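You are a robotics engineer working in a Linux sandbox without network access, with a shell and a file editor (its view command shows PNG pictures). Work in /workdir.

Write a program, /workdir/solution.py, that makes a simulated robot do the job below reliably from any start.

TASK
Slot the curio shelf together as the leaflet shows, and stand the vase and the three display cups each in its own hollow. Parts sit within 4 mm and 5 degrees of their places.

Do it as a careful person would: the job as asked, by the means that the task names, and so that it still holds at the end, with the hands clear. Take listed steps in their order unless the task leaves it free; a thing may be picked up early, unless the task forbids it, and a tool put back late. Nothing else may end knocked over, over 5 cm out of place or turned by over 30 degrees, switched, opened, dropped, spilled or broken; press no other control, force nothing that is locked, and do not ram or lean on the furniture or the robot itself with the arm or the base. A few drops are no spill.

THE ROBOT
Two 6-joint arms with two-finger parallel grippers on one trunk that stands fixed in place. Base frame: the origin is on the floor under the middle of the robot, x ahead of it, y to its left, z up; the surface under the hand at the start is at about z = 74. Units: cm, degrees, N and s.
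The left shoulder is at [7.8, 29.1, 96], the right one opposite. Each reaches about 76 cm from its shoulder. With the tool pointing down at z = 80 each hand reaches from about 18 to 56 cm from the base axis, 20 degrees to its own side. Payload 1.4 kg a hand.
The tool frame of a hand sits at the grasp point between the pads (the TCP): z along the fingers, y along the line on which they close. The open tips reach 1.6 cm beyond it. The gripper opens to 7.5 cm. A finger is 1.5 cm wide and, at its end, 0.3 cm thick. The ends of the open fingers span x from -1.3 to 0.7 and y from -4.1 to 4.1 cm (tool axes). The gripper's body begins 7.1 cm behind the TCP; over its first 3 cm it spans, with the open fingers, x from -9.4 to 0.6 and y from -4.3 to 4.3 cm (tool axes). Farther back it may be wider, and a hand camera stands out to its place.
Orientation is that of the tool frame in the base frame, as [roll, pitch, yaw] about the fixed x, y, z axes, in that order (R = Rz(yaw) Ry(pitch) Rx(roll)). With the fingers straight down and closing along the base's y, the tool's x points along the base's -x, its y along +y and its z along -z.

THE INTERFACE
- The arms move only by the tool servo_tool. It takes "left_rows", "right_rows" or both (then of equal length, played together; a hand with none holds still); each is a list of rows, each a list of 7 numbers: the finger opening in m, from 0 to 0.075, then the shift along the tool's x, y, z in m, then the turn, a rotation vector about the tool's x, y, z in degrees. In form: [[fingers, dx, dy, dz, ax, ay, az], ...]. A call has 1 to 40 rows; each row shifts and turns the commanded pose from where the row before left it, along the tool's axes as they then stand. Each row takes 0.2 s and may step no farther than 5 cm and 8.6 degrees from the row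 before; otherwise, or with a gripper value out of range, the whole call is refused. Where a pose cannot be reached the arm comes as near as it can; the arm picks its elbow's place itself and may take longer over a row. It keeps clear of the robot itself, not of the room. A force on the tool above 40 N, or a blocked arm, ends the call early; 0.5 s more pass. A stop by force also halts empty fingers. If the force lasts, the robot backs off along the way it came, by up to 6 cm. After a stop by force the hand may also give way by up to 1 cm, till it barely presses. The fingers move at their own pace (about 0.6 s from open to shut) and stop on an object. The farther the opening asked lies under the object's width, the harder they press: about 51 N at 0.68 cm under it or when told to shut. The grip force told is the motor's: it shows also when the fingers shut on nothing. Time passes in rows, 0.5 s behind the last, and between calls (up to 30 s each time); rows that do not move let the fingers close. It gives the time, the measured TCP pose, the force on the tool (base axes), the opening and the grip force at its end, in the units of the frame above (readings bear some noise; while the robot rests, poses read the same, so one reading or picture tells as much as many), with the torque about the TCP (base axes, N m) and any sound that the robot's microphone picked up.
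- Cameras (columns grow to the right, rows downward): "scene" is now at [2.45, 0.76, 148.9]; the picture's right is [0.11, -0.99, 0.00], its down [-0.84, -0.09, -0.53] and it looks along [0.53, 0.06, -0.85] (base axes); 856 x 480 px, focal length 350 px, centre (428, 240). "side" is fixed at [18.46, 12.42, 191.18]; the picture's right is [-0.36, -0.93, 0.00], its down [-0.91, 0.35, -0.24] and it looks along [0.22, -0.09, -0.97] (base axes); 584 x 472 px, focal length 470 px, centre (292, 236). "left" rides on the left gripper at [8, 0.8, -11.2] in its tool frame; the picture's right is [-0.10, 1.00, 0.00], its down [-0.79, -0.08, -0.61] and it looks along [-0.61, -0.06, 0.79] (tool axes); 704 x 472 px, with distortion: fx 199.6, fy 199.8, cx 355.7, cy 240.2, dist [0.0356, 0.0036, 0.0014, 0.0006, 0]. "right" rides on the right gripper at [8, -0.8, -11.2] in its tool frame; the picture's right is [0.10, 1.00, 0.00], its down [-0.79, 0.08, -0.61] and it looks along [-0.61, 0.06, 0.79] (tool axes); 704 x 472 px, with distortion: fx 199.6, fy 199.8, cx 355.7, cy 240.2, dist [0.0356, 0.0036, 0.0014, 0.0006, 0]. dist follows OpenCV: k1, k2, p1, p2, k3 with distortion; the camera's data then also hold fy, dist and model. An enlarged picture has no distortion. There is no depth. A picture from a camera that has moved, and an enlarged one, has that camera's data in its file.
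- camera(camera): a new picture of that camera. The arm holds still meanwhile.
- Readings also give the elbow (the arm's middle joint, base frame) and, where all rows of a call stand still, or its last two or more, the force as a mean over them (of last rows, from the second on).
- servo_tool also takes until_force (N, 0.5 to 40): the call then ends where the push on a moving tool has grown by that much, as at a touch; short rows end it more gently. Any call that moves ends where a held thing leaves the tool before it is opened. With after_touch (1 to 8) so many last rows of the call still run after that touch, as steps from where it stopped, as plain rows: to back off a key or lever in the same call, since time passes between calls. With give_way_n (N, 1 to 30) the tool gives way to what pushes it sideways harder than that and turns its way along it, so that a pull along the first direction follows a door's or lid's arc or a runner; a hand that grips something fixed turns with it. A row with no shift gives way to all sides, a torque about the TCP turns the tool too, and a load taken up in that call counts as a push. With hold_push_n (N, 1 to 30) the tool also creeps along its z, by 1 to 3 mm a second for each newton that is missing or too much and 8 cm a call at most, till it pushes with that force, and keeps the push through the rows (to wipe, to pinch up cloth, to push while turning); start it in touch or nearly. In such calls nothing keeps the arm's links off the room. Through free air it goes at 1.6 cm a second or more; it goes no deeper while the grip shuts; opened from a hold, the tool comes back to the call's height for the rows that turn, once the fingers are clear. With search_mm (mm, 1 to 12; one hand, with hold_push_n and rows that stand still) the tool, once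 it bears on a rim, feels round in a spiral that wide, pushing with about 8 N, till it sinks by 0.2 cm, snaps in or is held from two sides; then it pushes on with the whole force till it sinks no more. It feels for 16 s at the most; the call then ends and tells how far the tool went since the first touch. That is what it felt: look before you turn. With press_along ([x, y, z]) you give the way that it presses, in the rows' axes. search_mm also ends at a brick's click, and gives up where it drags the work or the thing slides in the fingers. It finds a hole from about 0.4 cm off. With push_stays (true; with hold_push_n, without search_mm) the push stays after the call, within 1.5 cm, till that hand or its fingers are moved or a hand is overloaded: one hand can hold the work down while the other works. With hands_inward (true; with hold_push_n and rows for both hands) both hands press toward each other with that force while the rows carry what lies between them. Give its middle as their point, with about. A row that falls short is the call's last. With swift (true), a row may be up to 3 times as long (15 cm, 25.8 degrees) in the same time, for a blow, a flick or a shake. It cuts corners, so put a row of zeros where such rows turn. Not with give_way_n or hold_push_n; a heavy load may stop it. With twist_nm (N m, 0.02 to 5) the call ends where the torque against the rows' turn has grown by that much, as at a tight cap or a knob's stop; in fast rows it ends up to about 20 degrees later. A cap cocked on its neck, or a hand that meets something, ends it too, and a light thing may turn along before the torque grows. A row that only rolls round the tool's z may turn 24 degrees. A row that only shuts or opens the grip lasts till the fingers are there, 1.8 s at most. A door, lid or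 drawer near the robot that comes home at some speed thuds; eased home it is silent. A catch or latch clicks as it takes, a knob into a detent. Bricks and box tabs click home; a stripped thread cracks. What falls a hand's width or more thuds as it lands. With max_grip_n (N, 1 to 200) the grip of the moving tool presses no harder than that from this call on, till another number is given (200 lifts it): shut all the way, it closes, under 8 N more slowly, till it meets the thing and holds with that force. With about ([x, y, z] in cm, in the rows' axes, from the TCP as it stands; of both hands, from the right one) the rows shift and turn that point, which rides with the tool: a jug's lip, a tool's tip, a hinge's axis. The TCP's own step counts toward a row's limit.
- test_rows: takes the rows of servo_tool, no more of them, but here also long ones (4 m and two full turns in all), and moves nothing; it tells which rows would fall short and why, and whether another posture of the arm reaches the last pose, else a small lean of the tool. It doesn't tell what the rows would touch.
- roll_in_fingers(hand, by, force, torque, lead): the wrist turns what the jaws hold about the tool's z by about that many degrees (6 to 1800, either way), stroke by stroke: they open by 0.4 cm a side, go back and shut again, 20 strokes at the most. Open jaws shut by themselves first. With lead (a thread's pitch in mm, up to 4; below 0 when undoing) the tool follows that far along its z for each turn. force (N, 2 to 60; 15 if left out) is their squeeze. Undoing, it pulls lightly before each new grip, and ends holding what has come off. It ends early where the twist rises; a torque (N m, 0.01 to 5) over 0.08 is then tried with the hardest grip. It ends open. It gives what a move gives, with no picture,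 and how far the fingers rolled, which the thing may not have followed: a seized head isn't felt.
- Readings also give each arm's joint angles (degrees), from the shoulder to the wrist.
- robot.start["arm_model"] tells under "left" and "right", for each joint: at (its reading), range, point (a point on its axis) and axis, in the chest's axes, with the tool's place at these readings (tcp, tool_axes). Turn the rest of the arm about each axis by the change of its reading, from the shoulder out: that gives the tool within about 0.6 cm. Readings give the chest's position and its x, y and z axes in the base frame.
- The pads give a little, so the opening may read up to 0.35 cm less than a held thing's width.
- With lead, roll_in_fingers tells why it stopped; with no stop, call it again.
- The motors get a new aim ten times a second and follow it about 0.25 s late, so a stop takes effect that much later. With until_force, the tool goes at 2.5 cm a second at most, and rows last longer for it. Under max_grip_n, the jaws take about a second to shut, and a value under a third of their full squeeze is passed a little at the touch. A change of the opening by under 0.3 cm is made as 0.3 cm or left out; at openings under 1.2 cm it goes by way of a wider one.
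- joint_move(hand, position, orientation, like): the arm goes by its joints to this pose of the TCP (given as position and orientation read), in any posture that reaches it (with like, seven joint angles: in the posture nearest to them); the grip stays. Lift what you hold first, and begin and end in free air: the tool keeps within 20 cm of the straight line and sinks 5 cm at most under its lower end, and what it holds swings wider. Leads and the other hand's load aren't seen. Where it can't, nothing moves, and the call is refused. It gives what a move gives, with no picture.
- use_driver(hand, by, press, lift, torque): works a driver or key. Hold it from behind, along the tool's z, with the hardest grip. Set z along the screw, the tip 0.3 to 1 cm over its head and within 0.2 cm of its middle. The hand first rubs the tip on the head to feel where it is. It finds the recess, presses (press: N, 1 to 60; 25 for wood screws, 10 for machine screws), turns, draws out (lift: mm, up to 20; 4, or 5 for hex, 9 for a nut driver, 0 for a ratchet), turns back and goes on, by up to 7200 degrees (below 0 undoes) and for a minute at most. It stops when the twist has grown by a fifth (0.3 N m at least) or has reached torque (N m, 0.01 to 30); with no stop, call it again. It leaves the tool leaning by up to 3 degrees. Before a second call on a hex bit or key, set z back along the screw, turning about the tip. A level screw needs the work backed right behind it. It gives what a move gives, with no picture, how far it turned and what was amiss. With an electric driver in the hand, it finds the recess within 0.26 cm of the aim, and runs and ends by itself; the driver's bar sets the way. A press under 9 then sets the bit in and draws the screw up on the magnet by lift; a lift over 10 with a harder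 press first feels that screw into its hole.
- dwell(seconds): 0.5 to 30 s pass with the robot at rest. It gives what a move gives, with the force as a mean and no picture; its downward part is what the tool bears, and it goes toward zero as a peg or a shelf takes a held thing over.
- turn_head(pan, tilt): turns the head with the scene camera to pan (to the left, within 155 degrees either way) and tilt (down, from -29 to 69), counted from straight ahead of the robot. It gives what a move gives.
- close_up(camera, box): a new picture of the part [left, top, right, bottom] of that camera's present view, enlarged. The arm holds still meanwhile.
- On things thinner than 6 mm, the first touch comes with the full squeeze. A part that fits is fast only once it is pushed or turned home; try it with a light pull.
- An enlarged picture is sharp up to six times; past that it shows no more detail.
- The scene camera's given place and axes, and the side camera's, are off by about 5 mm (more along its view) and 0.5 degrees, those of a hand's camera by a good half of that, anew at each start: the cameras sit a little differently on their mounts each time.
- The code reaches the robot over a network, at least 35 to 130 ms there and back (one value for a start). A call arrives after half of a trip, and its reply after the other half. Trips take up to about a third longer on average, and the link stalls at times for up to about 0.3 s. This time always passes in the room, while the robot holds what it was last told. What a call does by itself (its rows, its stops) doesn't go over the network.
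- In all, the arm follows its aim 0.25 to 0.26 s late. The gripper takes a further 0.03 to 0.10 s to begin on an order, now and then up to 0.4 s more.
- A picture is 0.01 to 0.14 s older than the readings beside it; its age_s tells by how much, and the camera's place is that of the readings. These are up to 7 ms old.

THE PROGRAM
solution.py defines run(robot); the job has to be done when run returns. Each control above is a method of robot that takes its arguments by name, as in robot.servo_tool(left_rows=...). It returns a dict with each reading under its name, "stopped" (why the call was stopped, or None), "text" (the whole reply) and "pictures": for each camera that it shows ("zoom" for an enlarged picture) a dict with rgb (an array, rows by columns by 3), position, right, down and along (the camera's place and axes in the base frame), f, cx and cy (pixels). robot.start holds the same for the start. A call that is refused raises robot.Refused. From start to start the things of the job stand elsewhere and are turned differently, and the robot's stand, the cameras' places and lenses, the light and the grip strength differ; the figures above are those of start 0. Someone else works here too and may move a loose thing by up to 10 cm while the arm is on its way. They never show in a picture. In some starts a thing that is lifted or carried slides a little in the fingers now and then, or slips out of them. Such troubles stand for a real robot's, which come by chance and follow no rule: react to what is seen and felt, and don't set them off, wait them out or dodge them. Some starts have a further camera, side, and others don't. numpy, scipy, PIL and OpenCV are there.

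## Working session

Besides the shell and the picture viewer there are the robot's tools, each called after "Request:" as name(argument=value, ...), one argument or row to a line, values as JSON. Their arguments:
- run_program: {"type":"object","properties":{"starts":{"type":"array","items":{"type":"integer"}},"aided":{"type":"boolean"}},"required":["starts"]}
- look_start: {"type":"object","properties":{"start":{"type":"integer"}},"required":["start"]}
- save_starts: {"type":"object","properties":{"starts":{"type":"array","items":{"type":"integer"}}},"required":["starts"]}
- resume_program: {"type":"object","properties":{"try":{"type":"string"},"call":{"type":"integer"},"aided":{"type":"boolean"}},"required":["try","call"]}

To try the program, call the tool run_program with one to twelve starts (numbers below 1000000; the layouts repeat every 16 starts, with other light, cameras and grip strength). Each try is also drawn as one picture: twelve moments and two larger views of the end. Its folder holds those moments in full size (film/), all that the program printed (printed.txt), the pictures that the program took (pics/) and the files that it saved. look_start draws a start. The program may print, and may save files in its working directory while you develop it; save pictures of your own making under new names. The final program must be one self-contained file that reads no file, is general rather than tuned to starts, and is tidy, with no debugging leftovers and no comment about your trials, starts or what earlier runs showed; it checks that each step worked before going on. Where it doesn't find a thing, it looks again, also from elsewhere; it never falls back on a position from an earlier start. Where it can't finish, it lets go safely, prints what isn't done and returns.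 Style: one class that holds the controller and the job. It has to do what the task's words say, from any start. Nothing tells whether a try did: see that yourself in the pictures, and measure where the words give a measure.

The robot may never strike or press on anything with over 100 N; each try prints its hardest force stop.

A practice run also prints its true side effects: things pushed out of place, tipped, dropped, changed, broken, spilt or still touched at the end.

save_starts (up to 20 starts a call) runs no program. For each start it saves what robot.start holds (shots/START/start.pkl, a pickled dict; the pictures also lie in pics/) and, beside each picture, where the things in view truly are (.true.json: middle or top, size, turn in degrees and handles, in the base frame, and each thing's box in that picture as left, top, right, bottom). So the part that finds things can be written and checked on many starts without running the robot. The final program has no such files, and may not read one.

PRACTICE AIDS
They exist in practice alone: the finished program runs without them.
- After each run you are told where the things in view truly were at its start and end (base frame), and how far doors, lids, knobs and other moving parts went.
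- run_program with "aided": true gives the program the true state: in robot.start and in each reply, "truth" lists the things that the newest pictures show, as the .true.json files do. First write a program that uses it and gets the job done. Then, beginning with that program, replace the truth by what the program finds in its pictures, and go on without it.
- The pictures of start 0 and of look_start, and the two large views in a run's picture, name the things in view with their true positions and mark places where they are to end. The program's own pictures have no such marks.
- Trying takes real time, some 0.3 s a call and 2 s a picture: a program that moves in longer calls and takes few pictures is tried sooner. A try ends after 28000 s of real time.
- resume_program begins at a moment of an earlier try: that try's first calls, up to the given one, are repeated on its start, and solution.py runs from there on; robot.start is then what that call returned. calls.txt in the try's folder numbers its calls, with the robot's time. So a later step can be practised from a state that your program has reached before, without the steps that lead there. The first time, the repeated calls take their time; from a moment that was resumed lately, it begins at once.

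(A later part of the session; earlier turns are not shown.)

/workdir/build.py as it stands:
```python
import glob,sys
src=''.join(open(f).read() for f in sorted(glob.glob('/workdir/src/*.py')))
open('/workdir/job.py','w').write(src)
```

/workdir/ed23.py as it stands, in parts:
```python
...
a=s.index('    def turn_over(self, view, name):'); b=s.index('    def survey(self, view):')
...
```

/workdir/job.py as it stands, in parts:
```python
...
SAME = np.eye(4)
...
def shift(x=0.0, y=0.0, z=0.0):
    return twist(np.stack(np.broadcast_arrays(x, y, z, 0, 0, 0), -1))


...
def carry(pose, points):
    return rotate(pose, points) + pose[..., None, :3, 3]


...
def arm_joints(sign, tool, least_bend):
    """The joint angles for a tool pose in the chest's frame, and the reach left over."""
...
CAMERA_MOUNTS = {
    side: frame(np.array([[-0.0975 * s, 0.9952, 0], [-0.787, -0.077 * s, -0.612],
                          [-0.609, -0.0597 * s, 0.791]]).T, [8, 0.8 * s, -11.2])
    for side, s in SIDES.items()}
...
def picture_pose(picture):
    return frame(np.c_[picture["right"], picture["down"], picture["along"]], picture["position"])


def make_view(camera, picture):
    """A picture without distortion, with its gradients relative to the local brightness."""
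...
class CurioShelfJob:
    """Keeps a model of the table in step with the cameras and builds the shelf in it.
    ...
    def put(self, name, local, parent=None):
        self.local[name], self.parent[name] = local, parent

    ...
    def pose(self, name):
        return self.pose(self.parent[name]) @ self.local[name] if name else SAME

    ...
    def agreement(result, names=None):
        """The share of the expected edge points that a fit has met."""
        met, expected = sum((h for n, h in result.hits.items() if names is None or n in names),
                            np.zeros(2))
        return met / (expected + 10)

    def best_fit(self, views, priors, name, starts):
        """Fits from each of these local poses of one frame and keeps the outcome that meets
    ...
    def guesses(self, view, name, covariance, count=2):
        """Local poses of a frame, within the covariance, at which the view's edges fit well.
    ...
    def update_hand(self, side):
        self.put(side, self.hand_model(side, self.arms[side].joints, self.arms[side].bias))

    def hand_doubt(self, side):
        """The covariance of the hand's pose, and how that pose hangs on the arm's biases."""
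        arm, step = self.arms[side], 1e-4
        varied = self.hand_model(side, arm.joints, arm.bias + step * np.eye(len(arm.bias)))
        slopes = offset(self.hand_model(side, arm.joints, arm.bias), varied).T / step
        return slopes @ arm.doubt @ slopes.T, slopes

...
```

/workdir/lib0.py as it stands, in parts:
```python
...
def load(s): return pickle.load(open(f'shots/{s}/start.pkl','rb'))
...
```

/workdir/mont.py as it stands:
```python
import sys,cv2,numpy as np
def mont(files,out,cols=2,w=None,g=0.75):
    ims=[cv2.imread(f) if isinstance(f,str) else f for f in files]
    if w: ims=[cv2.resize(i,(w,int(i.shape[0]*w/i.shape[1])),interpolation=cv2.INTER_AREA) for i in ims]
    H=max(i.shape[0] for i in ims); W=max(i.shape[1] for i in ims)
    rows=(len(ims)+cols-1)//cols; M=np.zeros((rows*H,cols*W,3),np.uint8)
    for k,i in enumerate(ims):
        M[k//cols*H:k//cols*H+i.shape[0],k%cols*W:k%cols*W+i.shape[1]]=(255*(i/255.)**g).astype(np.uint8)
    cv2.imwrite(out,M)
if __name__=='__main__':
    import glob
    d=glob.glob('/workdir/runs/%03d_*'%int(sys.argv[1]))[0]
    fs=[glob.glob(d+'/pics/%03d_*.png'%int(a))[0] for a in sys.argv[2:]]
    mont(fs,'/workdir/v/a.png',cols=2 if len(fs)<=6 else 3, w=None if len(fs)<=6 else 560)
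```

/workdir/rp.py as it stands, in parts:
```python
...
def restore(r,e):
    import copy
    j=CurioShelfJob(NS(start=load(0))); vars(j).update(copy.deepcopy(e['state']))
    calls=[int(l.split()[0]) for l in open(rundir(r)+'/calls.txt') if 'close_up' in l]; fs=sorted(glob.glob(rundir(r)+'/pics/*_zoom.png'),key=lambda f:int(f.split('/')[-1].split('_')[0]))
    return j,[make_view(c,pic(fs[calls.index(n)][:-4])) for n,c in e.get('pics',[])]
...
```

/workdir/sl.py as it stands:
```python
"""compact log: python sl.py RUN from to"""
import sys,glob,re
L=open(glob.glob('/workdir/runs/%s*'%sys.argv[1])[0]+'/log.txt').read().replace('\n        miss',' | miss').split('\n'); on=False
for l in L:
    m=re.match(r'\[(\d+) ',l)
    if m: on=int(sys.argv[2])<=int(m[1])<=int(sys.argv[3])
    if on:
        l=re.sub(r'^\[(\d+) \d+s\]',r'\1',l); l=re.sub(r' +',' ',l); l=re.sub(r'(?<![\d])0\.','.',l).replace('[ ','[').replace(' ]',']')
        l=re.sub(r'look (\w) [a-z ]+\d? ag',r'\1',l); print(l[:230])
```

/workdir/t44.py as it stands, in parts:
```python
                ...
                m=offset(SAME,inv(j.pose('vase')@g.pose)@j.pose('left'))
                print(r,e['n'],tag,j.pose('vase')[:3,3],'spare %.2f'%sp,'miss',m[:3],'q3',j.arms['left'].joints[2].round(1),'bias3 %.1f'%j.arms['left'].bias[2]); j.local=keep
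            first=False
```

View /workdir/runs/039_start219/film.png

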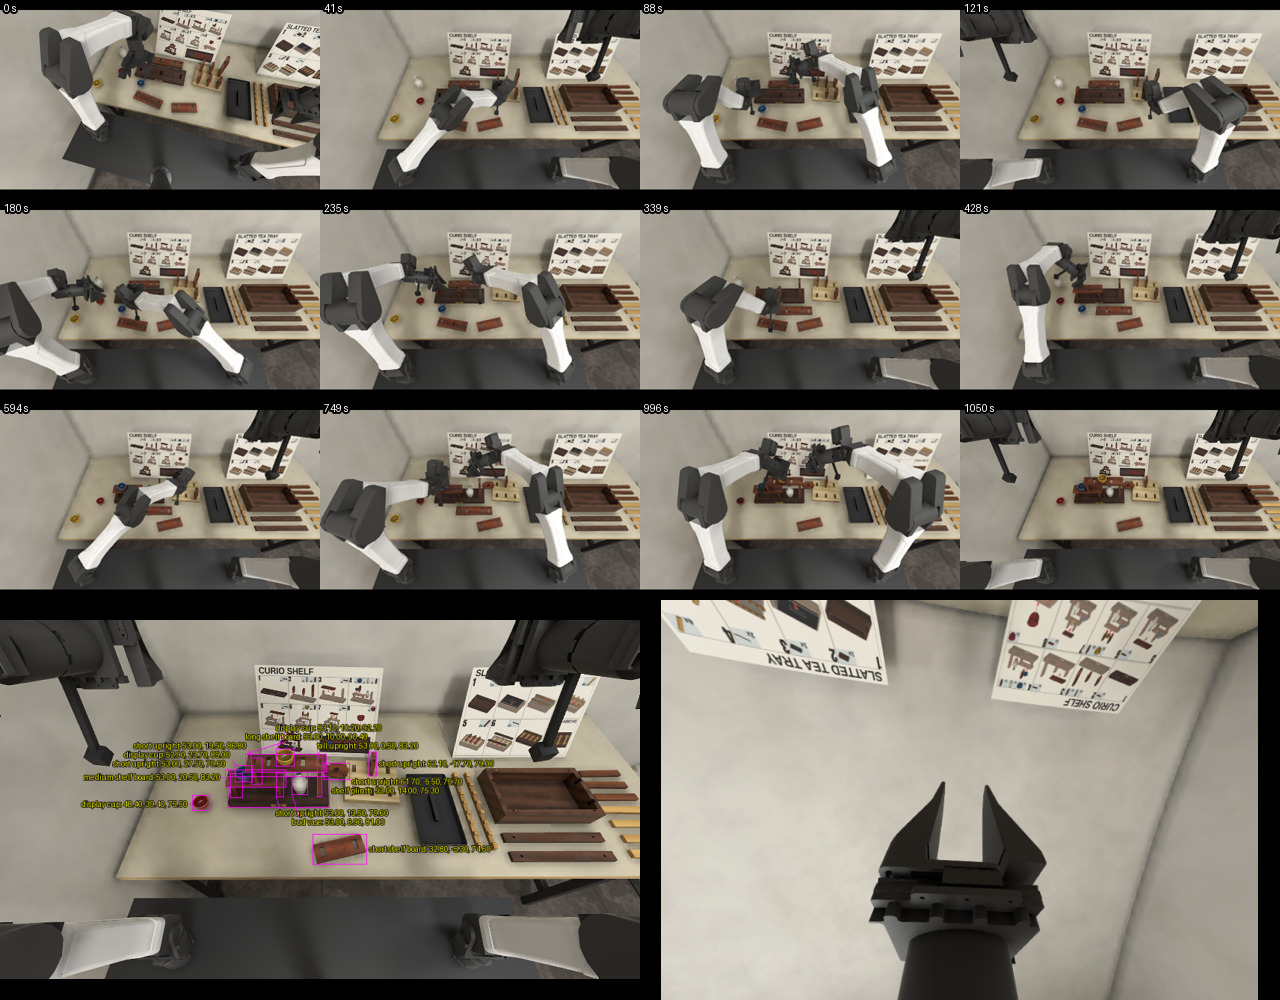

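View /workdir/runs/039_start224/film.png

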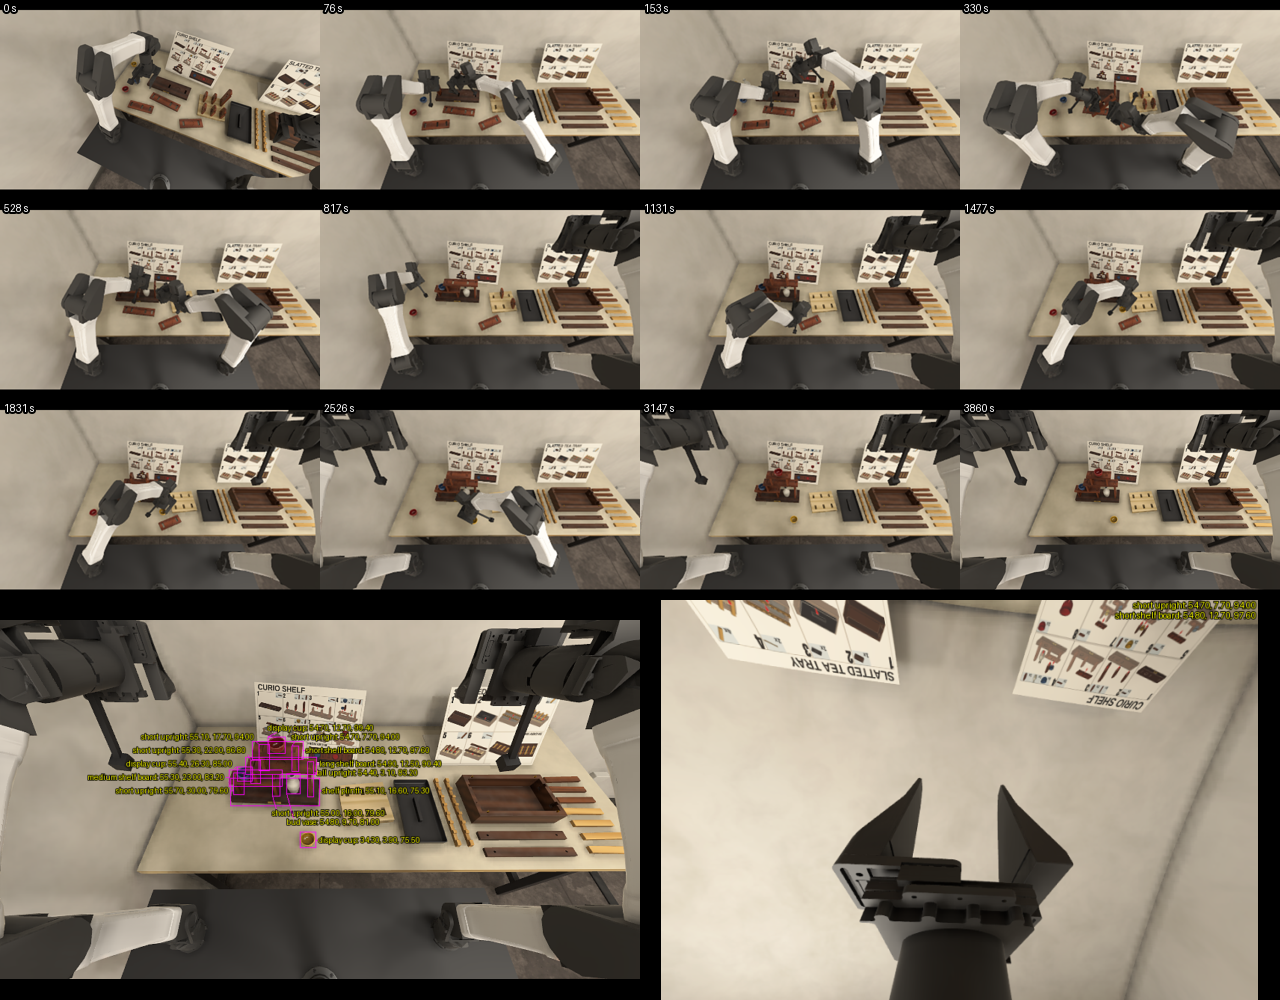

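```bash
cd /workdir; cat src/b_shapes.py | sed -n 150,400p
```

```text
    half = np.array([0.6, 2.9, tip])
    return SimpleNamespace(
        half=half, colour="red wood", edges=np.vstack(edges), solids=solids,
        inside=np.vstack([rim * np.array([0, 2.2, shoulder - 0.6]), [Z * neck, -Z * neck]]),
        outside=rim * (half + 1.3),
        cloud=np.vstack([corners * [0.6, 2.9, shoulder], corners * [0.4, 1.4, tip],
                         rim * half * 0.6]))


def vessel(profile, colour, waist=None):
    """A round thing from its (radius, height) profile; convex above and below the waist."""
    profile = np.array(profile, float) - [0, np.max(profile, 0)[1] / 2]
    arc = np.r_[0, np.cumsum(norm(np.diff(profile, axis=0), axis=1))]
    fine = np.stack([np.interp(np.arange(0, arc[-1], 0.04), arc, p) for p in profile.T], 1)
    slope = unit(np.gradient(cv2.GaussianBlur(fine, (1, 7), 0, borderType=cv2.BORDER_REPLICATE),
                             axis=0))

    def spun(section, count):
        turns = turn(Z, np.linspace(0, 360, count + 1))
        return rotate(turns, np.insert(section, 1, 0, axis=1))

    pieces = [profile[1:-1]] if waist is None else [profile[1:waist + 1], profile[waist:-1]]
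    radius, top = profile.max(0)
    return SimpleNamespace(
        half=np.array([radius, radius, top]), colour=colour, edges=None,
        surface=np.concatenate([spun(fine, 90), spun(slope[:, ::-1] * [1, -1], 90)], -1),
        solids=[solid(spun(np.r_[p[:-1:2], p[-1:]], 10).reshape(-1, 3)) for p in pieces],
        inside=spun(profile[2:-1:2] * [0.55, 0.9], 4)[1:].reshape(-1, 3),
        outside=spun(np.array([[radius + 1.6, 0]]), 8)[1:].reshape(-1, 3),
        cloud=spun(profile[1:-1:2], 8)[1:].reshape(-1, 3))


def leaflet():
    """The folded card that stands behind the plinth."""
    half = np.array([21.1, 9.65, 13.05])
    face = np.array([[-1, -1, -1], [1, -1, -1], [1, 0.58, 1], [-1, 0.58, 1]]) * half
    rim = np.vstack([np.linspace(a, b, 6) for a, b in zip(face, np.roll(face, 1, 0))])
    middle = face.mean(0)
    return SimpleNamespace(
        half=half, colour="white", edges=np.vstack(border(face, unit(Z - 1.7 * Y))),
        solids=[solid(np.vstack([face, face[:2] * [1, -1, 1]]))], cloud=rim,
        inside=middle + (rim - middle) * 0.96, outside=middle + (rim - middle) * 1.06)


CUP = [(1.1, 0), (1.34, 0), (1.36, 0.21), (1.6, 0.32), (1.96, 0.61), (2.22, 1.04), (2.34, 1.6),
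       (2.4, 2.3), (2.52, 2.62), (2.56, 2.78), (2.46, 2.88), (2.33, 2.92), (2.18, 2.85),
       (2.08, 2.63)]
VASE = [(1.3, 0), (1.65, 0), (1.75, 0.4), (2.07, 1.71), (2.41, 3.1), (2.48, 4.7), (2.2, 5.7),
        (1.05, 7.3), (1.02, 8.2), (1.03, 9.0), (1.33, 9.46), (1.26, 9.6), (1.0, 9.6)]
POSTS = [f"short upright {k}" for k in range(1, 6)]
UPRIGHTS = POSTS + ["tall upright"]
BOARDS = ["long board", "medium board", "short board"]
VESSELS = ["blue cup", "yellow cup", "red cup", "vase"]
ONE_WAY = ["plinth", "long board", "medium board"]
SHAPES = {
    "leaflet": leaflet(),
    "plinth": slab((33, 11, 2.6), "dark wood", (-13.5, 0.5, 13.5), (7, 2), legs=0.6),
    "rack": slab((18, 17, 2), "pale wood"),
    "long board": slab((23, 5.8, 1.2), "red wood", (-9.5, -5.2, 4.8, 9.5), (-0.2, 1.75)),
    "medium board": slab((18, 5.8, 1.2), "red wood", (-7, 1, 7), (-3.3, 1.75)),
    "short board": slab((15, 5.8, 1.2), "red wood", (-5, 5), (0, 1.75)),
    "tall upright": upright(13.2, (-3.3, 3.3)),
    **dict.fromkeys(POSTS, upright(6, (0,))),
    **{f"{colour} cup": vessel(CUP, colour) for colour in ("blue", "yellow", "red")},
    "vase": vessel(VASE, "white", waist=7),
}

# The leaflet's steps: the part, where its underside's middle goes in the plinth's frame,
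# and the steps on which it rests.
STEPS = [
    ("short upright", -13.5, -0.1, ()), ("short upright", 0.5, -0.1, ()),
    ("tall upright", 13.5, -0.1, ()),
    ("medium board", -6.5, 7.3, (0, 1)),
    ("blue cup", -9.8, 8.5 - HOLLOW_DEPTH, (3,)), ("vase", 7, 0.9, ()),
    ("short upright", -5.5, 7.1, (3,)),
    ("long board", 4, 14.5, (2, 6)),
    ("yellow cup", 3.8, 15.7 - HOLLOW_DEPTH, (7,)),
    ("short upright", -1.2, 14.3, (7,)), ("short upright", 8.8, 14.3, (7,)),
    ("short board", 3.8, 21.7, (9, 10)),
    ("red cup", 3.8, 22.9 - HOLLOW_DEPTH, (11,)),
]


def parts_for(step):
    return POSTS if STEPS[step][0] == "short upright" else [STEPS[step][0]]


def seat(step):
    """The pose of a step's part in the plinth's frame."""
    return shift(STEPS[step][1], 0, STEPS[step][2] + SHAPES[parts_for(step)[0]].half[2])


def rack_seats(name):
    """The poses in which an upright can stand in the rack, in the rack's frame."""
    x, y = np.transpose(list(product((-6, 0, 6), (-4.8, 4.8))))
    return shift(x, y, 1 - TENON + SHAPES[name].half[2])


def feet(name):
    """The points of a part that have to meet their slots, tenons or hollow."""
    length, _, half = SHAPES[name].half
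    aside = X * (length - 2) if name in BOARDS else Y * 1.6 * (name in UPRIGHTS)
    return np.array([aside, -aside]) - half * Z


def rests(name):
    """The ways in which a part can rest on the table: its pose there and the yaws to try."""
    half = SHAPES[name].half
    standing, lying = shift(z=half[2]), shift(z=half[0]) @ turn(Y, 90)
    if name == "leaflet":
        return [(standing, range(-124, -54, 2))]
    if name == "vase":
        return [(standing, [0]), (lying, range(0, 360, 15))]
    if name in VESSELS:
        return [(standing, [0]), (standing @ FLIP, [0])]
    return [(lying if name in UPRIGHTS else standing, range(0, 180, 5))]


def safe_rests(name):
    """The poses in which a part can be set down on the table, the steadiest first."""
    rest = rests(name)[0][0]
    if name in VESSELS:
        return [rest] if name == "vase" else [rest, rest @ FLIP]
    on_edge = shift(z=SHAPES[name].half[1]) @ turn(X, [90, -90])
    return [rest, rest @ (HALF_TURN if name in UPRIGHTS else FLIP), *on_edge]


def symmetries(name):
    """The turns that leave a part looking the same."""
    if name in VESSELS:
        return turn(Z, np.arange(0, 360, 20))
    if name in UPRIGHTS:
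        return HALF_TURNS
    return np.array([SAME] if name in ONE_WAY else [SAME, HALF_TURN])


# ---------------------------------------------------------------------------- the hands

WIDE_OPEN = 7.5
FINGERTIP = 1.6
# The hand in the tool's frame: one finger with its pad at y = 0, the body and the camera.
FINGER = np.array([(-0.9, 0, 1.6), (0.7, 0, 1.6), (-0.9, 0.3, 1.6), (0.7, 0.3, 1.6),
                   (-10.2, 0, -5.6), (0.9, 0, -5.6), (-10.2, 2.3, -5.6), (0.9, 2.3, -5.6),
                   (-9.4, 0, -7.1), (0.6, 2.3, -7.1), (0.6, 0, -7.1), (-9.4, 2.3, -7.1)])
FINGER_SOLIDS = {side: [solid(FINGER * [1, side, 1])] for side in (-1, 1)}
HAND_SOLIDS = [block((-9.4, -4.3, -10.1), (0.6, 4.3, -7.1)),
               block((-7.6, -3.3, -19), (-1, 3.3, -10))]
CAMERA_SOLIDS = [block((7.3, -2, -13.8), (10.3, 2, -10.8)),
                 block((-1, -1.3, -13.5), (8, 1.3, -11.5))]
# The arm's links and the chest, each in its own frame, and the space that the hands leave free.
LINK_SOLIDS = [block((-3.5, -3.5, -3), (3.5, 3.5, UPPER_ARM + 3))]
WRIST_SOLIDS = [block((-10, -3.3, 4), (3, 3.3, 10.6))]
CHEST_SOLIDS = [block((-15, -41, -10), (15.8, 41, -6.3))]
BODY_SPACE = [block((-15, -42, -11), (17.3, 42, -5.5)), block((-8, -4, -7), (4, 4, 60))]

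# Balls that fill the hand: their centres, the side to which each opens, and their radii.
FINGER_BALLS = [(-0.7, 1.45, 0.15), (0.5, 1.45, 0.15), (-2, 0, 0.35), (0.4, 0, 0.35),
                (-4, -2.3, 0.65), (-1.8, -2.3, 0.65), (0.2, -2.3, 0.65), (-6.6, -4, 0.9),
                (-0.1, -4, 0.9)] + [(x, -5.9, 1.15) for x in (-9, -6, -3, -0.3)]
BALL_CENTRES, BALL_SIDES, BALL_RADII = np.hsplit(np.array(
    [(x, side * r, z, side, r) for x, z, r in FINGER_BALLS for side in (-1, 1)]
    + [(x, y, -8.6, 0, 1.7) for x in (-7.8, -4.4, -1) for y in (-2.7, 0, 2.7)]
    + [(-4.3, 0, -13, 0, 3.5), (1, 0, -12.5, 0, 1.3), (4.5, 0, -12.5, 0, 1.3),
       (8.8, -0.7, -12.3, 0, 1.5), (8.8, 0.7, -12.3, 0, 1.5)]), [3, 4])
WRIST_BALLS = np.array([(0, 0, WRIST_LINK), (-6.5, 0, WRIST_LINK)])
# The same with the seven balls of the forearm and wrist, and the room that each should have.
ARM_RADII = np.r_[BALL_RADII[:, 0], np.full(7, 4.3)]
ARM_MARGINS = np.r_[0.5 + 0.13 * norm(BALL_CENTRES - FINGERTIP * Z, axis=1), np.full(7, 3.5)]


def hand_balls(opening):
    return BALL_CENTRES + np.multiply.outer(opening, BALL_SIDES * Y / 2)


def hand_solids(opening):
    return HAND_SOLIDS + [s for side, finger in FINGER_SOLIDS.items()
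                          for s in placed(shift(y=side * opening / 2), finger)]


def grips(turns, points, yaws, tilts, beyond, width, opening, cost=0.0):
    """Grips from above on the part turned in these ways, with the fingertips reaching
    `beyond` each point. A positive tilt lowers the side of the hand that has the camera."""
    found = []
    for turned, point, yaw, tilt in product(turns, points, yaws, tilts):
        corner = 0 if beyond else 0.8 * abs(np.sin(tilt * DEGREE))
        pose = (turned @ shift(*(point + corner * Z)) @ turn(Z, yaw) @ turn(Y, 180 - tilt)
                @ shift(0.1 + 0.2 * beyond, 0, beyond - FINGERTIP))
        found.append(SimpleNamespace(pose=pose, width=width, opening=opening, cost=(
            cost + ((tilt - 12) / 50) ** 2 + (point[0] / 9) ** 2)))
    return found


def regripped(grip, pose):
    return SimpleNamespace(**{**vars(grip), "pose": pose})


def grips_for(name):
    """The grips in which a hand can hold a part, as tool poses in the part's frame.

    A board is held across its width, by its faces, or by the wall between a slot and its end;
    an upright by its faces from an end, across its width, or by its faces from a side; a vessel
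    by its rim or, once it has tipped over, by its belly."""
    length, _, top = SHAPES[name].half
    flat, around = range(-35, 41, 10), range(0, 360, 20)
    if name in BOARDS:
        wall = 1.85 if name == "short board" else 1.35
        return (grips([SAME, FLIP], [(x, 0, -0.4) for x in (-4, -2, 0, 2, 4)], (0, 180), flat, 0,
                      5.8, WIDE_OPEN)
                + grips(turn(X, [90, -90]), [(x, 0, 1.6) for x in (-2.5, 0, 2.5)], (0, 180),
                        range(-30, 46, 15), 1.3, THICKNESS, 3.6)
                + grips(HALF_TURNS, [(length - wall / 2, 0, -0.3)], (90, 270), range(5, 46, 10),
                        0, wall, wall + 0.9, cost=2))
    if name in UPRIGHTS:
        return (grips(HALF_TURNS, [(0, 0, top - 2.3)], (90,), range(-30, 81, 10), 1.2,
                      THICKNESS, 3.6)
                + grips(HALF_TURNS @ turn(Y, 90), [(x, 0, -0.4) for x in (2.6 - top, 0, top - 2.6)],
                        (0,), flat, 0, 5.8, WIDE_OPEN, cost=1)
                + grips(HALF_TURNS @ turn(X, 90), [(0, y, 1.6) for y in (4 - top, 0, top - 4)],
                        (90,), (-20, 0, 20, 40), 1.3, THICKNESS, 3.6, cost=4))
    if name == "vase":
        mouth, belly, around = [(0, 0, top - 0.3)], [(0, 0, -0.7)], range(0, 360, 10)
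        sideways = [*range(-150, -49, 20), *range(50, 151, 20)]
        return (grips([SAME], mouth, around, (50, 60, 70, 80), 1.3, 2.6, 5)
                + grips([SAME], mouth, around, range(-20, 81, 10), 0.9, 2.6, 5, cost=1)
                + grips([SAME], belly, range(0, 360, 15), sideways, 1, 4.9, 6.6, cost=2))
    return (grips([SAME], [(0, 0, top - 0.2)], around, range(-20, 79, 7), 1.2, 5.1, 7)
            + grips([FLIP], [(0, 0, 1.35 - top)], around, range(-20, 61, 10), 0.9, 4.8, 7, cost=2))


def clashes(givers, takers):
    """For each pair of grips on one part, the cost of the two hands' nearness."""
    def gaps(holders, others):
        ways = np.array([g.pose for g in others])[:, None] @ shift(z=[0, -2.5, -5])
        balls = carry(ways, hand_balls([[g.opening] for g in others]))
        hands = [placed(g.pose, hand_solids(g.opening) + CAMERA_SOLIDS) for g in holders]
        return np.array([(clearance(balls, hand, 6) - BALL_RADII.T).min((1, 2)) for hand in hands])

    gap = np.minimum(gaps(givers, takers), gaps(takers, givers).T)
    return np.where(gap > 0.9, 2 * np.maximum(1 - gap / 3, 0), np.inf)


GRIPS = {name: grips_for(name) for name in BOARDS + UPRIGHTS + VESSELS}
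# The shut fingers set in a board's hollow, and an empty hand pointed at a spot from afar.
HOOKS = {name: grips(turn(X, [-25, 0, 25]), [(SHAPES[name].hollow[0], 0, 0.6 - HOLLOW_DEPTH)],
                     range(0, 360, 30), (-20, 0, 20, 40), 0, 0, 0) for name in BOARDS}
WATCHES = [grip for distance in (15, 22, 32) for grip in grips(
    [SAME], [np.zeros(3)], range(0, 360, 15), (20, 35, 50, 65), -distance, WIDE_OPEN, WIDE_OPEN)]
```

```bash
cd /workdir; cat resume.py; cat dev_solution.py; cat t47.py; sed -n '/def picture(self/,/def spots/p' src/e_world.py; for s in 224 228 219; do echo $s; awk '{printf "%s%s", ($4=="close_up"?"c":$4=="servo_tool"?"s":substr($4,1,1)), (NR%10==0?" "NR"@"int($2)" ":"")}' runs/039_start$s/calls.txt | cut -c1-1500; echo; done
```

```text
"""helpers for resume_program experiments: restore the logged state of an earlier dev run"""
import pickle,copy,glob,time
from devjob import *
from types import SimpleNamespace as NS
def restore(robot,run,n,cls=Dev):
    L=pickle.load(open(glob.glob('/workdir/runs/%s*'%run)[0]+'/log.pkl','rb')); e=[e for e in L if e['n']==n][0]
    pics={c:robot.camera(camera=c)['pictures'][c] for c in('left','right','scene')}
    p=Proxy(robot); p.start={**robot.start,'pictures':pics}; j=cls(p); j.log=[]; j.dropped=set(); j.luck=np.random.default_rng(0); j.t0=time.time()
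    j.lenses['scene']=make_view('scene',pics['scene']); vars(j).update(copy.deepcopy(e['state'])); j.note(robot.start); return j
import sys,contextlib; sys.path.insert(0,'/workdir')
import devjob
def run(robot):
    with open('log.txt','w') as f, contextlib.redirect_stdout(f): devjob.run(robot)
    print(''.join(open('log.txt').readlines()[-4:]))
"""replay first surveys: any flips? cup margins"""
from rp import *
import time
def view_of(e):
    jp,f,c=e['survey']; return make_view('scene',dict(rgb=cv2.imdecode(jp,1),f=f,cx=c[0],cy=c[1]))
if __name__=='__main__':
  for r in sys.argv[1:]:
    e=[e for e in log(r) if 'survey' in e][0]; j,_=restore(r,e); v=view_of(e); t=time.time(); j.survey(v); out=''
    for n in BOARDS+VESSELS:
        if n not in j.local: out+=' MISSING '+n
        elif j.pose(n)[2,2]<.9: out+=' FLIPPED '+n
    dt=time.time()-t
    for n in VESSELS[:3]:
        if n in j.local:
            p=j.local[n]; a=j.search(v,n,[p],SHIFTED); b=j.search(v,n,[p@FLIP],SHIFTED); j.local[n]=p; out+=' %.2f/%.2f'%(a,b)
    print(r,'%.0fs'%dt,out,flush=True)
    def picture(self, camera, points, most):
        """A new view from a camera, enlarged up to `most` times around these points."""
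        lens = self.lenses[camera]
        spots = np.clip(self.spots(lens, points), 0, lens.size)
        low, high = spots.min(0), spots.max(0)
        span = lens.size * np.clip(1.25 * ((high - low) / lens.size).max(), 1 / most, 1)
        corner = np.clip((low + high - span) / 2, 0, lens.size - span)
        return make_view(lens.camera, self.zoom(camera, [*corner, *(corner + span)]))

    def panorama(self):
        """The work area, put together from four enlarged pictures of the head's camera."""
        whole = self.lenses["scene"]
        corners = pixels(whole, carry(inv(self.pose("scene")), WORK_AREA))
        low, high = np.maximum(corners.min(0), 0), np.minimum(corners.max(0), whole.size)
        gain = (1.96 * whole.size / (high - low)).min()
        span = whole.size / gain
        rgb = np.zeros((*(gain * (high - low)).astype(int)[::-1], 3), np.uint8)
        focal, centre = gain * whole.f, gain * (whole.centre + 0.5 - low)
        for corner in product(*zip(low, np.maximum(high - span, 0))):
            tile = self.zoom("scene", [*corner, *(corner + span)])
            ratio = focal / tile["f"]
            origin = centre - 0.5 - ratio * (np.array([tile["cx"], tile["cy"]]) - 0.5)
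            cv2.warpAffine(tile["rgb"], np.c_[ratio * np.eye(2), origin], rgb.shape[1::-1], rgb,
                           cv2.INTER_LINEAR, cv2.BORDER_TRANSPARENT)
        return make_view("scene", {"rgb": rgb, "f": focal, "cx": centre[0], "cy": centre[1]})

    def spots(self, view, points):
224
sstcccccsc 10@30 scscscsscs 20@56 ccscscccsc 30@76 ccscccsscc 40@93 csscccsscc 50@113 ccscscscss 60@137 csccscsccc 70@157 scccsscccs 80@176 scccsscccc 90@191 scscscsscs 100@218 ccscscccsc 110@238 ccscccsccc 120@250 sscccssccc 130@270 ssccccscsc 140@297 scscscsscs 150@318 cssccsccsc 160@339 csssscsccs 170@364 cscccscccs 180@379 cccsscccss 190@398 cccssccccs 200@420 cscscsscsc 210@440 cscscccscc 220@457 csscccsscc 230@474 ccscscscss 240@500 csccscsccc 250@522 scccscccss 260@538 cccssccccs 270@561 cscscscscs 280@579 scssccscsc 290@607 ccscccsscc 300@625 csscccsscc 310@643 ccscscscsc 320@666 sscscssccs 330@695 ccsccssssc 340@713 sccscscccs 350@743 cccscccssc 360@763 ccsscccssc 370@785 ccssccccsc 380@807 scsssccccc 390@825 cccccccccc 400@831 cccccccccc 410@838 cccccccccc 420@843 cscscscssc 430@865 scsccsccsc 440@895 csssscsscc 450@918 scscccsccc 460@936 sscccssccc 470@954 sscccccccc 480@967 scscscscss 490@992 csccscsccc 500@1012 scccscccss 510@1036 cccsscccss 520@1053 ccccscscsc 530@1075 scsscscssc 540@1131 csccsccssc 550@1144 csccccscsc 560@1169 scscscsscs 570@1221 ccsccsccss 580@1235 ccsccccscs 590@1258 cscsscsccs 600@1308 ccsccsccss 610@1322 ccsccccscs 620@1345 cscscsscsc 630@1392 csccsccscc 640@1405 ssccsccccs 650@1429 cscscsscsc 660@1477 csccsccscc 670@1490 ssccsccccs 680@1513 cscscscssc 690@1531 sccsccsccs 700@1577 sccsccccsc 710@1599 scscsscscc 720@1648 sccsccsccs 730@1661 sccsccccsc 740@1683 scscscsscs 750@1733 ccsccsccss 760@1747 ccsccccscs 770@1770 cscsscsccs 780@1818 cc

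228
sstcccccsc 10@30 scscscsscs 20@54 ccscscccsc 30@72 ccscccsscc 40@87 csscccsscc 50@106 ccscscscss 60@130 csccscsccc 70@151 scccsscccs 80@172 scccsscccc 90@186 scscscsscs 100@217 csccsccscc 110@238 sssscssccs 120@269 cscccscccs 130@285 cccsscccss 140@305 cccssccccs 150@327 cscscsscss 160@351 csccsccscc 170@367 sssscsccsc 180@396 scccscccss 190@416 cccsscccss 200@434 ccccscscsc 210@452 scscsscscc 220@474 scscccsccc 230@493 scccscccss 240@512 cccssccccs 250@535 cscscscsss 260@562 ccccscscsc 270@585 scsssccccs 280@612 cscscscsss 290@639 ccccscscsc 300@661 scsssccccs 310@689 cscscscsss 320@716 ccccscscsc 330@739 scsssccccs 340@767 cscscscsss 350@794 ccccscscsc 360@817 scsssccccs 370@844 cscscscsss 380@871 ccccscscsc 390@891 scsscsccsc 400@916 scccscccss 410@937 cccsscccss 420@955 ccccscscsc 430@977 scsssccccs 440@1002 cscscsscsc 450@1024 sccsccsccs 460@1043 ssscsccscs 470@1075 cccscccscc 480@1089 csscccsscc 490@1111 cssccccscs 500@1139 cscscssscc 510@1162 ccscscscss 520@1184 csccscsccc 530@1206 scccsscccs 540@1223 sccccscscs 550@1251 cscssscccc 560@1267 scscscsscs 570@1299 ccscscccsc 580@1317 ccsscccssc 590@1336 ccssccccsc 600@1359 scscscsssc 610@1386 cccscscscs 620@1404 scscsccscc 630@1431 sccsssscss 640@1459 ccscscccsc 650@1478 ccsscccssc 660@1499 ccssccccsc 670@1523 scscscsssc 680@1550 cccscscscs 690@1570 scscsccscc 700@1593 sccsssscsc 710@1616 cscscccscc 720@1633 csscccsscc 730@1653 cssccccscs 740@1681 cscscssscc 750@1703 ccscscscss 760@1726 csccscsccc 770@1747 scccscccss 780@1

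219
sstcccccsc 10@32 scscsscscc 20@54 scscccsccc 30@72 sscccssccc 40@91 ssccccscsc 50@116 scscsscscc 60@137 scscccsccc 70@156 scccsscccs 80@177 scccsscccc 90@193 scscscsscs 100@222 ccscscccsc 110@242 ccscccsccc 120@253 sscccssccc 130@272 ssccccscsc 140@297 scsscscscc 150@322 sccsccsccs 160@339 sccsccccsc 170@358 scscsscscc 180@378 scscccsccc 190@398 scccsscccs 200@417 scccsscccc 210@434 scscscscss 220@462 csccscsccc 230@482 scccsscccs 240@502 sccccscscs 250@528 csscsccscs 260@554 cccscccssc 270@566 ccssccccsc 280@589 scscsscsss 290@612 sccccscscs 300@639 csscscscsc 310@670 scscsscssc 320@694 sccsccsccs 330@719 ssscsccscs 340@753 cccscccssc 350@770 ccsscccssc 360@788 cccscscscs 370@814 scscsccscc 380@839 sccsccssss 390@864 cssccscscc 400@888 cscccssccc 410@909 sscccssccc 420@929 cscscscssc 430@958 ssccscsccc 440@983 scccscccss 450@1004 cccssccccc 460@1017 cccccccccc 470@1021 cccccccccc 480@1026 cccccccccc 490@1031 cccccccccc 500@1036 cccccccccc 510@1040 cccccccccc 520@1045 cccccccccc 530@1049 c
```

```bash
cd /workdir; cat > pv.py <<'E'
"""pictures of an unaided run by call number: python pv.py RUN cols n.."""
import sys,glob,cv2,json,numpy as np
from mont import mont
def files(r):
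    d=glob.glob('/workdir/runs/%s*'%r)[0]
    calls=[int(l.split()[0]) for l in open(d+'/calls.txt') if 'close_up' in l]; fs=sorted(glob.glob(d+'/pics/*_zoom.png'),key=lambda f:int(f.split('/')[-1].split('_')[0]))
    return dict(zip(calls,fs))
if __name__=='__main__':
    F=files(sys.argv[1]); ims=[]
    for n in map(int,sys.argv[3:]):
        if n not in F: continue
        im=cv2.imread(F[n]); j=json.load(open(F[n][:-4]+'.json'))
        if j['position'][2]<140: im=np.ascontiguousarray(im[::-1,::-1])
        print(n,np.round(j['position'],1),np.round(j['along'],2),round(j['f']))
        im=cv2.resize(im,(528,354)); cv2.putText(im,str(n),(5,20),0,.7,(0,255,255),2); ims.append(im)
    mont(ims,'/workdir/v/a.png',cols=int(sys.argv[2]),g=.8)
E
python pv.py 039_start228 3 251 253 255 257 266 268 270 272 283; sed -n 249,262p runs/039_start228/calls.txt; for r in runs/0*_start{4,20,36,52,68,84,100,116,132,148,164,180,196,212}; do [ -d $r ] && echo $r $(grep -c "get to the vase" $r/log.txt $r/printed.txt 2>/dev/null); done
```

```text
251 [64.  42.7 82.8] [0.89 0.13 0.44] 411
253 [64.4 42.6 77.9] [0.89 0.13 0.45] 327
255 [67.9 43.5 77.5] [0.89 0.13 0.44] 295
257 [67.3 43.4 75.8] [0.9  0.14 0.41] 311
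266 [64.3 43.  83.2] [0.88 0.13 0.46] 411
268 [64.4 42.6 77.8] [0.89 0.12 0.45] 328
270 [67.9 43.4 77.3] [0.89 0.13 0.45] 296
272 [67.3 43.4 75.8] [0.9  0.13 0.41] 316
283 [64.5 42.5 77.8] [0.88 0.13 0.45] 329
249 524.6 s close_up
250 535.7 s servo_tool
251 535.7 s close_up
252 539.9 s servo_tool
253 540.0 s close_up
254 546.4 s servo_tool
255 546.5 s close_up
256 549.3 s servo_tool
257 549.4 s close_up
258 550.6 s servo_tool
259 556.0 s servo_tool
260 562.2 s servo_tool
261 562.2 s close_up
262 562.3 s close_up
runs/016_start4 runs/016_start4/log.txt:0 runs/016_start4/printed.txt:0
runs/017_start4 runs/017_start4/printed.txt:0
runs/010_start20 runs/010_start20/printed.txt:0
runs/021_start36 runs/021_start36/log.txt:0 runs/021_start36/printed.txt:0
runs/022_start52 runs/022_start52/log.txt:0 runs/022_start52/printed.txt:0
runs/023_start68 runs/023_start68/log.txt:0 runs/023_start68/printed.txt:0
runs/024_start84 runs/024_start84/log.txt:0 runs/024_start84/printed.txt:0
runs/030_start100 runs/030_start100/log.txt:0 runs/030_start100/printed.txt:0
runs/033_start100 runs/033_start100/log.txt:0 runs/033_start100/printed.txt:0
runs/036_start148 runs/036_start148/log.txt:0 runs/036_start148/printed.txt:0
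runs/037_start164 runs/037_start164/log.txt:0 runs/037_start164/printed.txt:0
runs/038_start180 runs/038_start180/log.txt:1 runs/038_start180/printed.txt:0
runs/038_start196 runs/038_start196/log.txt:0 runs/038_start196/printed.txt:0
runs/034_start212 runs/034_start212/printed.txt:0
```

View /workdir/v/a.png

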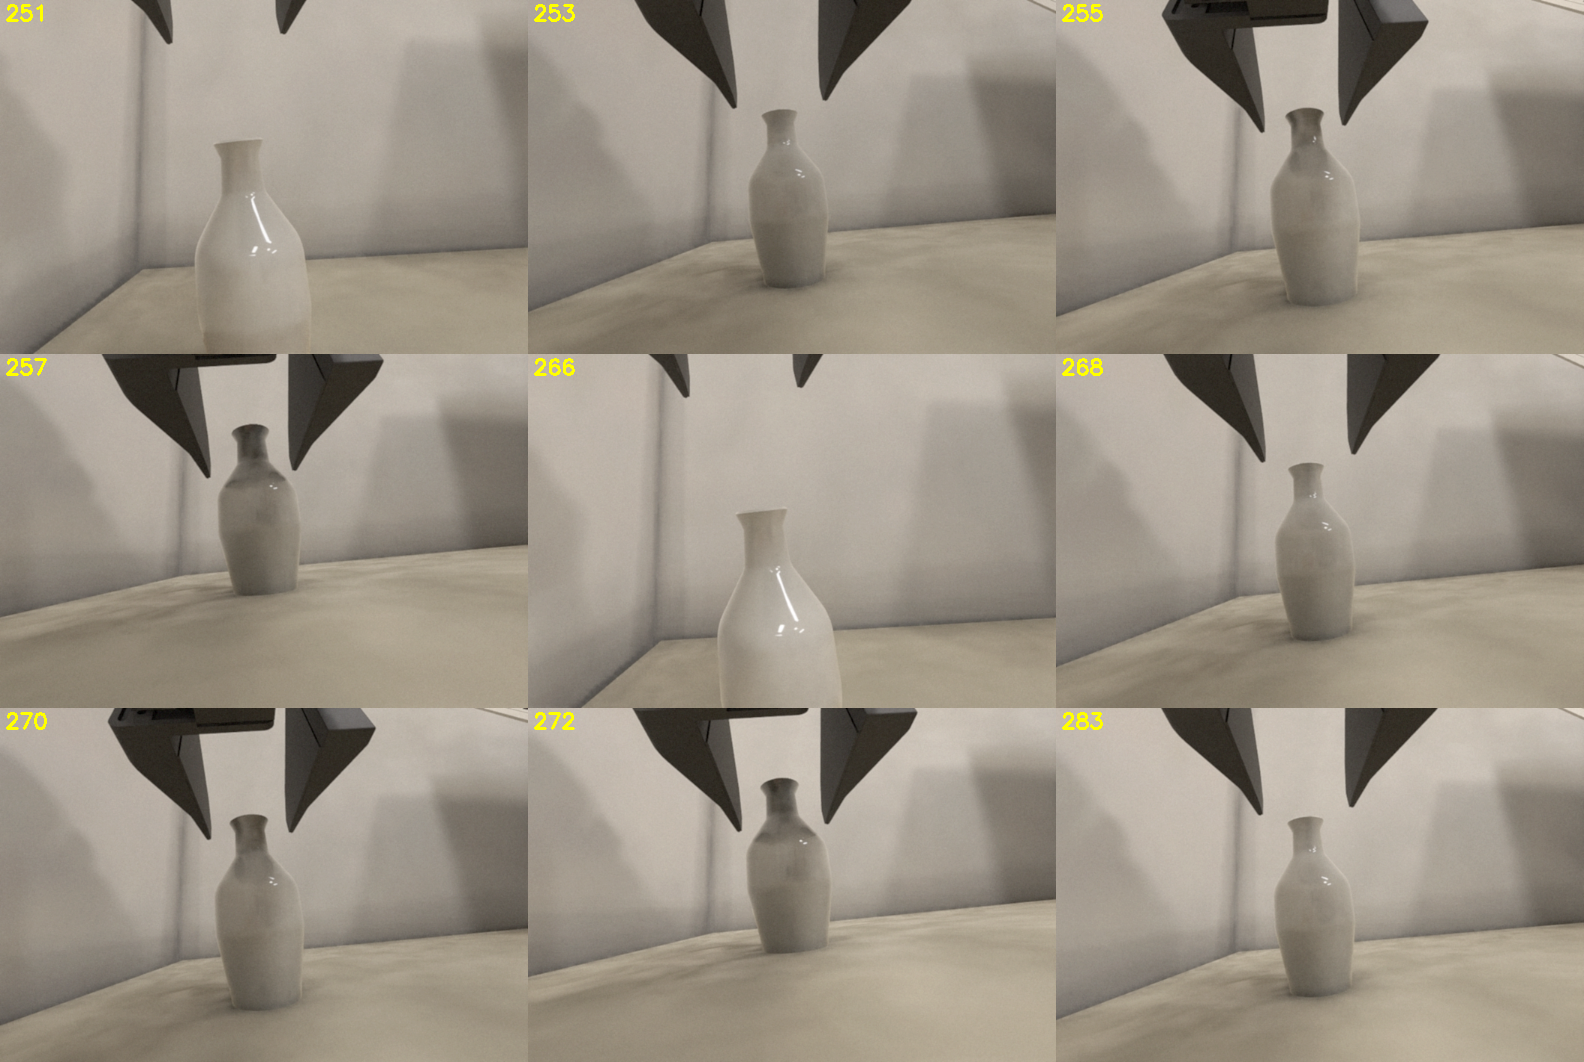

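```bash
cd /workdir; cat > t58.py <<'E'
from rp import *
from pv import files
F=files('039_start228')
j=CurioShelfJob(NS(start=load(0))); j.put('scene',SAME); j.put('vase',shift(81.2,45.4,78.8))
for n in [251,253,255,257,268,270,272,283,285,287,300,302,304,385,387,389]:
    if n not in F: continue
    p=pic(F[n][:-4]); 
    if p['position'][2]>140: continue
    tool=picture_pose(p)@inv(CAMERA_MOUNTS['left']); q,sp=arm_joints(1,inv(j.chest)@tool,0)
    j.arms['left'].joints=q; j.update_hand('left'); j.reading['left_width']=5.0
    v=make_view('left camera',p); d=j.hand_doubt('left')[0]
    r=j.best_fit([v],{'left':d},'left',[j.local['left']]+j.guesses(v,'left',2*d))
    H=j.pose('left'); m=carry(inv(H),np.array([[81.2,45.4,83.3]]))[0]
    print(n,'q',q,'spare %.2f'%sp,'read tcp',tool[:3,3],'z',tool[:3,2],'| true',H[:3,3],H[:3,2],'mouth in tool',m,'ag %.2f'%j.agreement(r))
E
OMP_NUM_THREADS=1 python t58.py; python sl.py 038_start180 0 2000 | grep -A14 "TAKE left vase" | cut -c1-170 | head -60
```

```text
251 q [-11.47  64.86  61.88 -25.43  91.04  -0.1 ] spare 4.48 read tcp [76.38 44.59 88.43] z [ 0.96  0.21 -0.2 ] | true [75.85 44.4  88.78] [ 0.96  0.21 -0.19] mouth in tool [ 4.35 -0.18  6.38] ag 0.67
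253 q [-11.31  72.2   58.94 -30.04  91.19   0.03] spare 3.96 read tcp [76.85 44.51 83.6 ] z [ 0.96  0.21 -0.19] | true [76.39 44.26 84.06] [ 0.95  0.23 -0.22] mouth in tool [-0.33 -0.04  4.99] ag 0.66
255 q [-11.47  88.07  26.68 -13.49  91.05   0.02] spare 0.33 read tcp [80.34 45.39 83.16] z [ 0.96  0.21 -0.2 ] | true [79.7  45.13 83.4 ] [ 0.96  0.22 -0.19] mouth in tool [-0.19 -0.07  1.51] ag 0.66
257 q [-11.51  89.99  25.62 -12.09  91.04   0.04] spare 0.28 read tcp [79.9  45.35 81.01] z [ 0.95  0.21 -0.23] | true [79.18 45.07 81.32] [ 0.94  0.2  -0.28] mouth in tool [-2.47 -0.11  1.42] ag 0.84
268 q [-11.18  72.18  59.28 -30.51  91.13  -0.47] spare 4.02 read tcp [76.84 44.36 83.55] z [ 0.96  0.21 -0.19] | true [75.92 43.98 83.92] [ 0.96  0.22 -0.18] mouth in tool [-0.39  0.2   5.49] ag 0.76
270 q [-11.34  87.14  29.16 -15.41  90.96  -0.46] spare 0.47 read tcp [80.27 45.21 83.06] z [ 0.96  0.21 -0.19] | true [79.52 44.95 83.41] [ 0.96  0.2  -0.21] mouth in tool [-0.26  0.11  1.72] ag 0.67
272 q [-11.42  90.15  25.52 -12.34  90.87  -0.39] spare 0.27 read tcp [79.96 45.21 80.97] z [ 0.95  0.21 -0.23] | true [79.25 44.86 81.37] [ 0.94  0.22 -0.26] mouth in tool [-2.39  0.11  1.44] ag 0.82
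283 q [-11.17  72.18  59.63 -31.27  91.54  -0.04] spare 4.08 read tcp [76.81 44.43 83.58] z [ 0.96  0.22 -0.18] | true [76.31 44.13 84.22] [ 0.95  0.23 -0.23] mouth in tool [-0.26  0.06  5.13] ag 0.69
285 q [-11.38  88.52  26.73 -14.74  91.34  -0.01] spare 0.33 read tcp [80.42 45.36 83.03] z [ 0.96  0.22 -0.18] | true [79.83 45.04 83.36] [ 0.94  0.25 -0.23] mouth in tool [-0.26 -0.    1.4 ] ag 0.66
287 q [-11.47  89.57  26.8  -13.7   90.92   0.01] spare 0.33 read tcp [79.99 45.28 81.21] z [ 0.95  0.21 -0.22] | true [79.27 44.9  81.53] [ 0.94  0.24 -0.26] mouth in tool [-2.22 -0.01  1.48] ag 0.85
300 q [-15.98  88.2   26.39 -12.97  67.15  -4.42] spare 0.31 read tcp [79.53 44.63 83.26] z [ 0.97 -0.12 -0.19] | true [78.78 44.83 83.49] [ 0.98 -0.13 -0.18] mouth in tool [-0.23  0.87  2.32] ag 0.59
302 q [-15.89  89.93  25.64 -11.38  67.54  -4.38] spare 0.28 read tcp [79.09 44.49 81.08] z [ 0.97 -0.12 -0.23] | true [78.3  44.8  81.43] [ 0.96 -0.13 -0.25] mouth in tool [-2.55  0.9   2.24] ag 0.77
235 TAKE left vase w 2.6 at [-.35 -.06 4.2] q [-12. 90. 23. -12. 88. -.]
237 l .74/.74 hand [.19 .35 .01] 1.0° part [-.02 -.01 .] .0°
239 l .76/.76 hand [-.27 -.02 -.12] .3° part [.02 -. -.] .0°
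241 l .74/.74 hand [.01 .08 -.08] .5° part [.02 -. -.] .0°
243 l .71/.71 hand [.02 -.01 .08] .1° part [-.06 .02 -.] .0°
Setback: the left hand doesn't get to the vase.
250 SURVEY 2s missing [] built 5 strays {} off {}
250 TAKE left vase w 2.6 at [-.73 -.13 4.35] q [-12. 90. 23. -13. 88. -1.]
252 l .78/.78 hand [.26 .33 -.06] .9° part [. -.03 -.] .0°
254 l .77/.77 hand [-.11 -.02 -.] .0° part [.19 .05 .] .0°
256 l .74/.74 hand [.03 .05 .04] .8° part [.01 -. -.] .0°
258 l .76/.76 hand [-. -.03 -.08] .1° part [.01 .05 .] .0°
259 width 2.57 17.2
261 l .77/.77 hand [. . .] .0° part [.12 .01 .07] .7°
263 l .86/.86 hand [. . .] .0° part [-.01 -. .02] .6°
263 PLACE left vase on plinth
266 l .79/.84 hand [-.05 -.33 -.25] .5° part [. .05 -.07] 1.3° err [-.01 .06 .02] | miss 1.98 above [2.92 2.92] lean 1.4 at [-1.97 .08]
266 watch right
268 r .71/.81 hand [.03 -.32 -.34] .2° part [-.03 -.04 -.01] .1°
272 l .70/.80 hand [-. -.01 -.01] .1° part [.04 .04 .03] .4° err [-.01 .06 -.08] | miss .17 above [1.02 1.02] lean 1.6 at [-.08 .15]
276 l .72/.81 hand [-.02 -.05 .01] .0° part [-. . .02] .2° err [. .06 -.06] | miss .07 above [.94 .94] lean 1.4 at [-.05 .04]
280 l .73/.80 hand [-.03 .05 -.04] .2° part [.03 . .01] .5° err [.03 .1 -.13] | miss .13 above [-.03 -.03] lean .8 at [.12 .07]
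```

```bash
cd /workdir; python pv.py 039_start224 3 378 380 382 386 387 388 389 423 425 427 428 430 >/dev/null; cp v/a.png v/b.png; python pv.py 039_start224 3 523 524 528 530 532 534 536 538 541 542 544 545 >/dev/null; sed -n '380,386p;528,545p' runs/039_start224/calls.txt | tr '\n' ';'
```

```text
380 807.8 s close_up;381 812.0 s servo_tool;382 812.1 s close_up;383 813.5 s servo_tool;384 816.6 s servo_tool;385 822.2 s servo_tool;386 822.3 s close_up;528 1069.3 s close_up;529 1075.2 s servo_tool;530 1075.2 s close_up;531 1077.9 s servo_tool;532 1078.0 s close_up;533 1080.2 s servo_tool;534 1083.1 s servo_tool;535 1083.2 s close_up;536 1086.6 s servo_tool;537 1086.7 s close_up;538 1122.6 s servo_tool;539 1131.2 s servo_tool;540 1131.3 s close_up;541 1131.4 s close_up;542 1136.1 s servo_tool;543 1136.2 s close_up;544 1136.3 s close_up;545 1139.5 s servo_tool;
```

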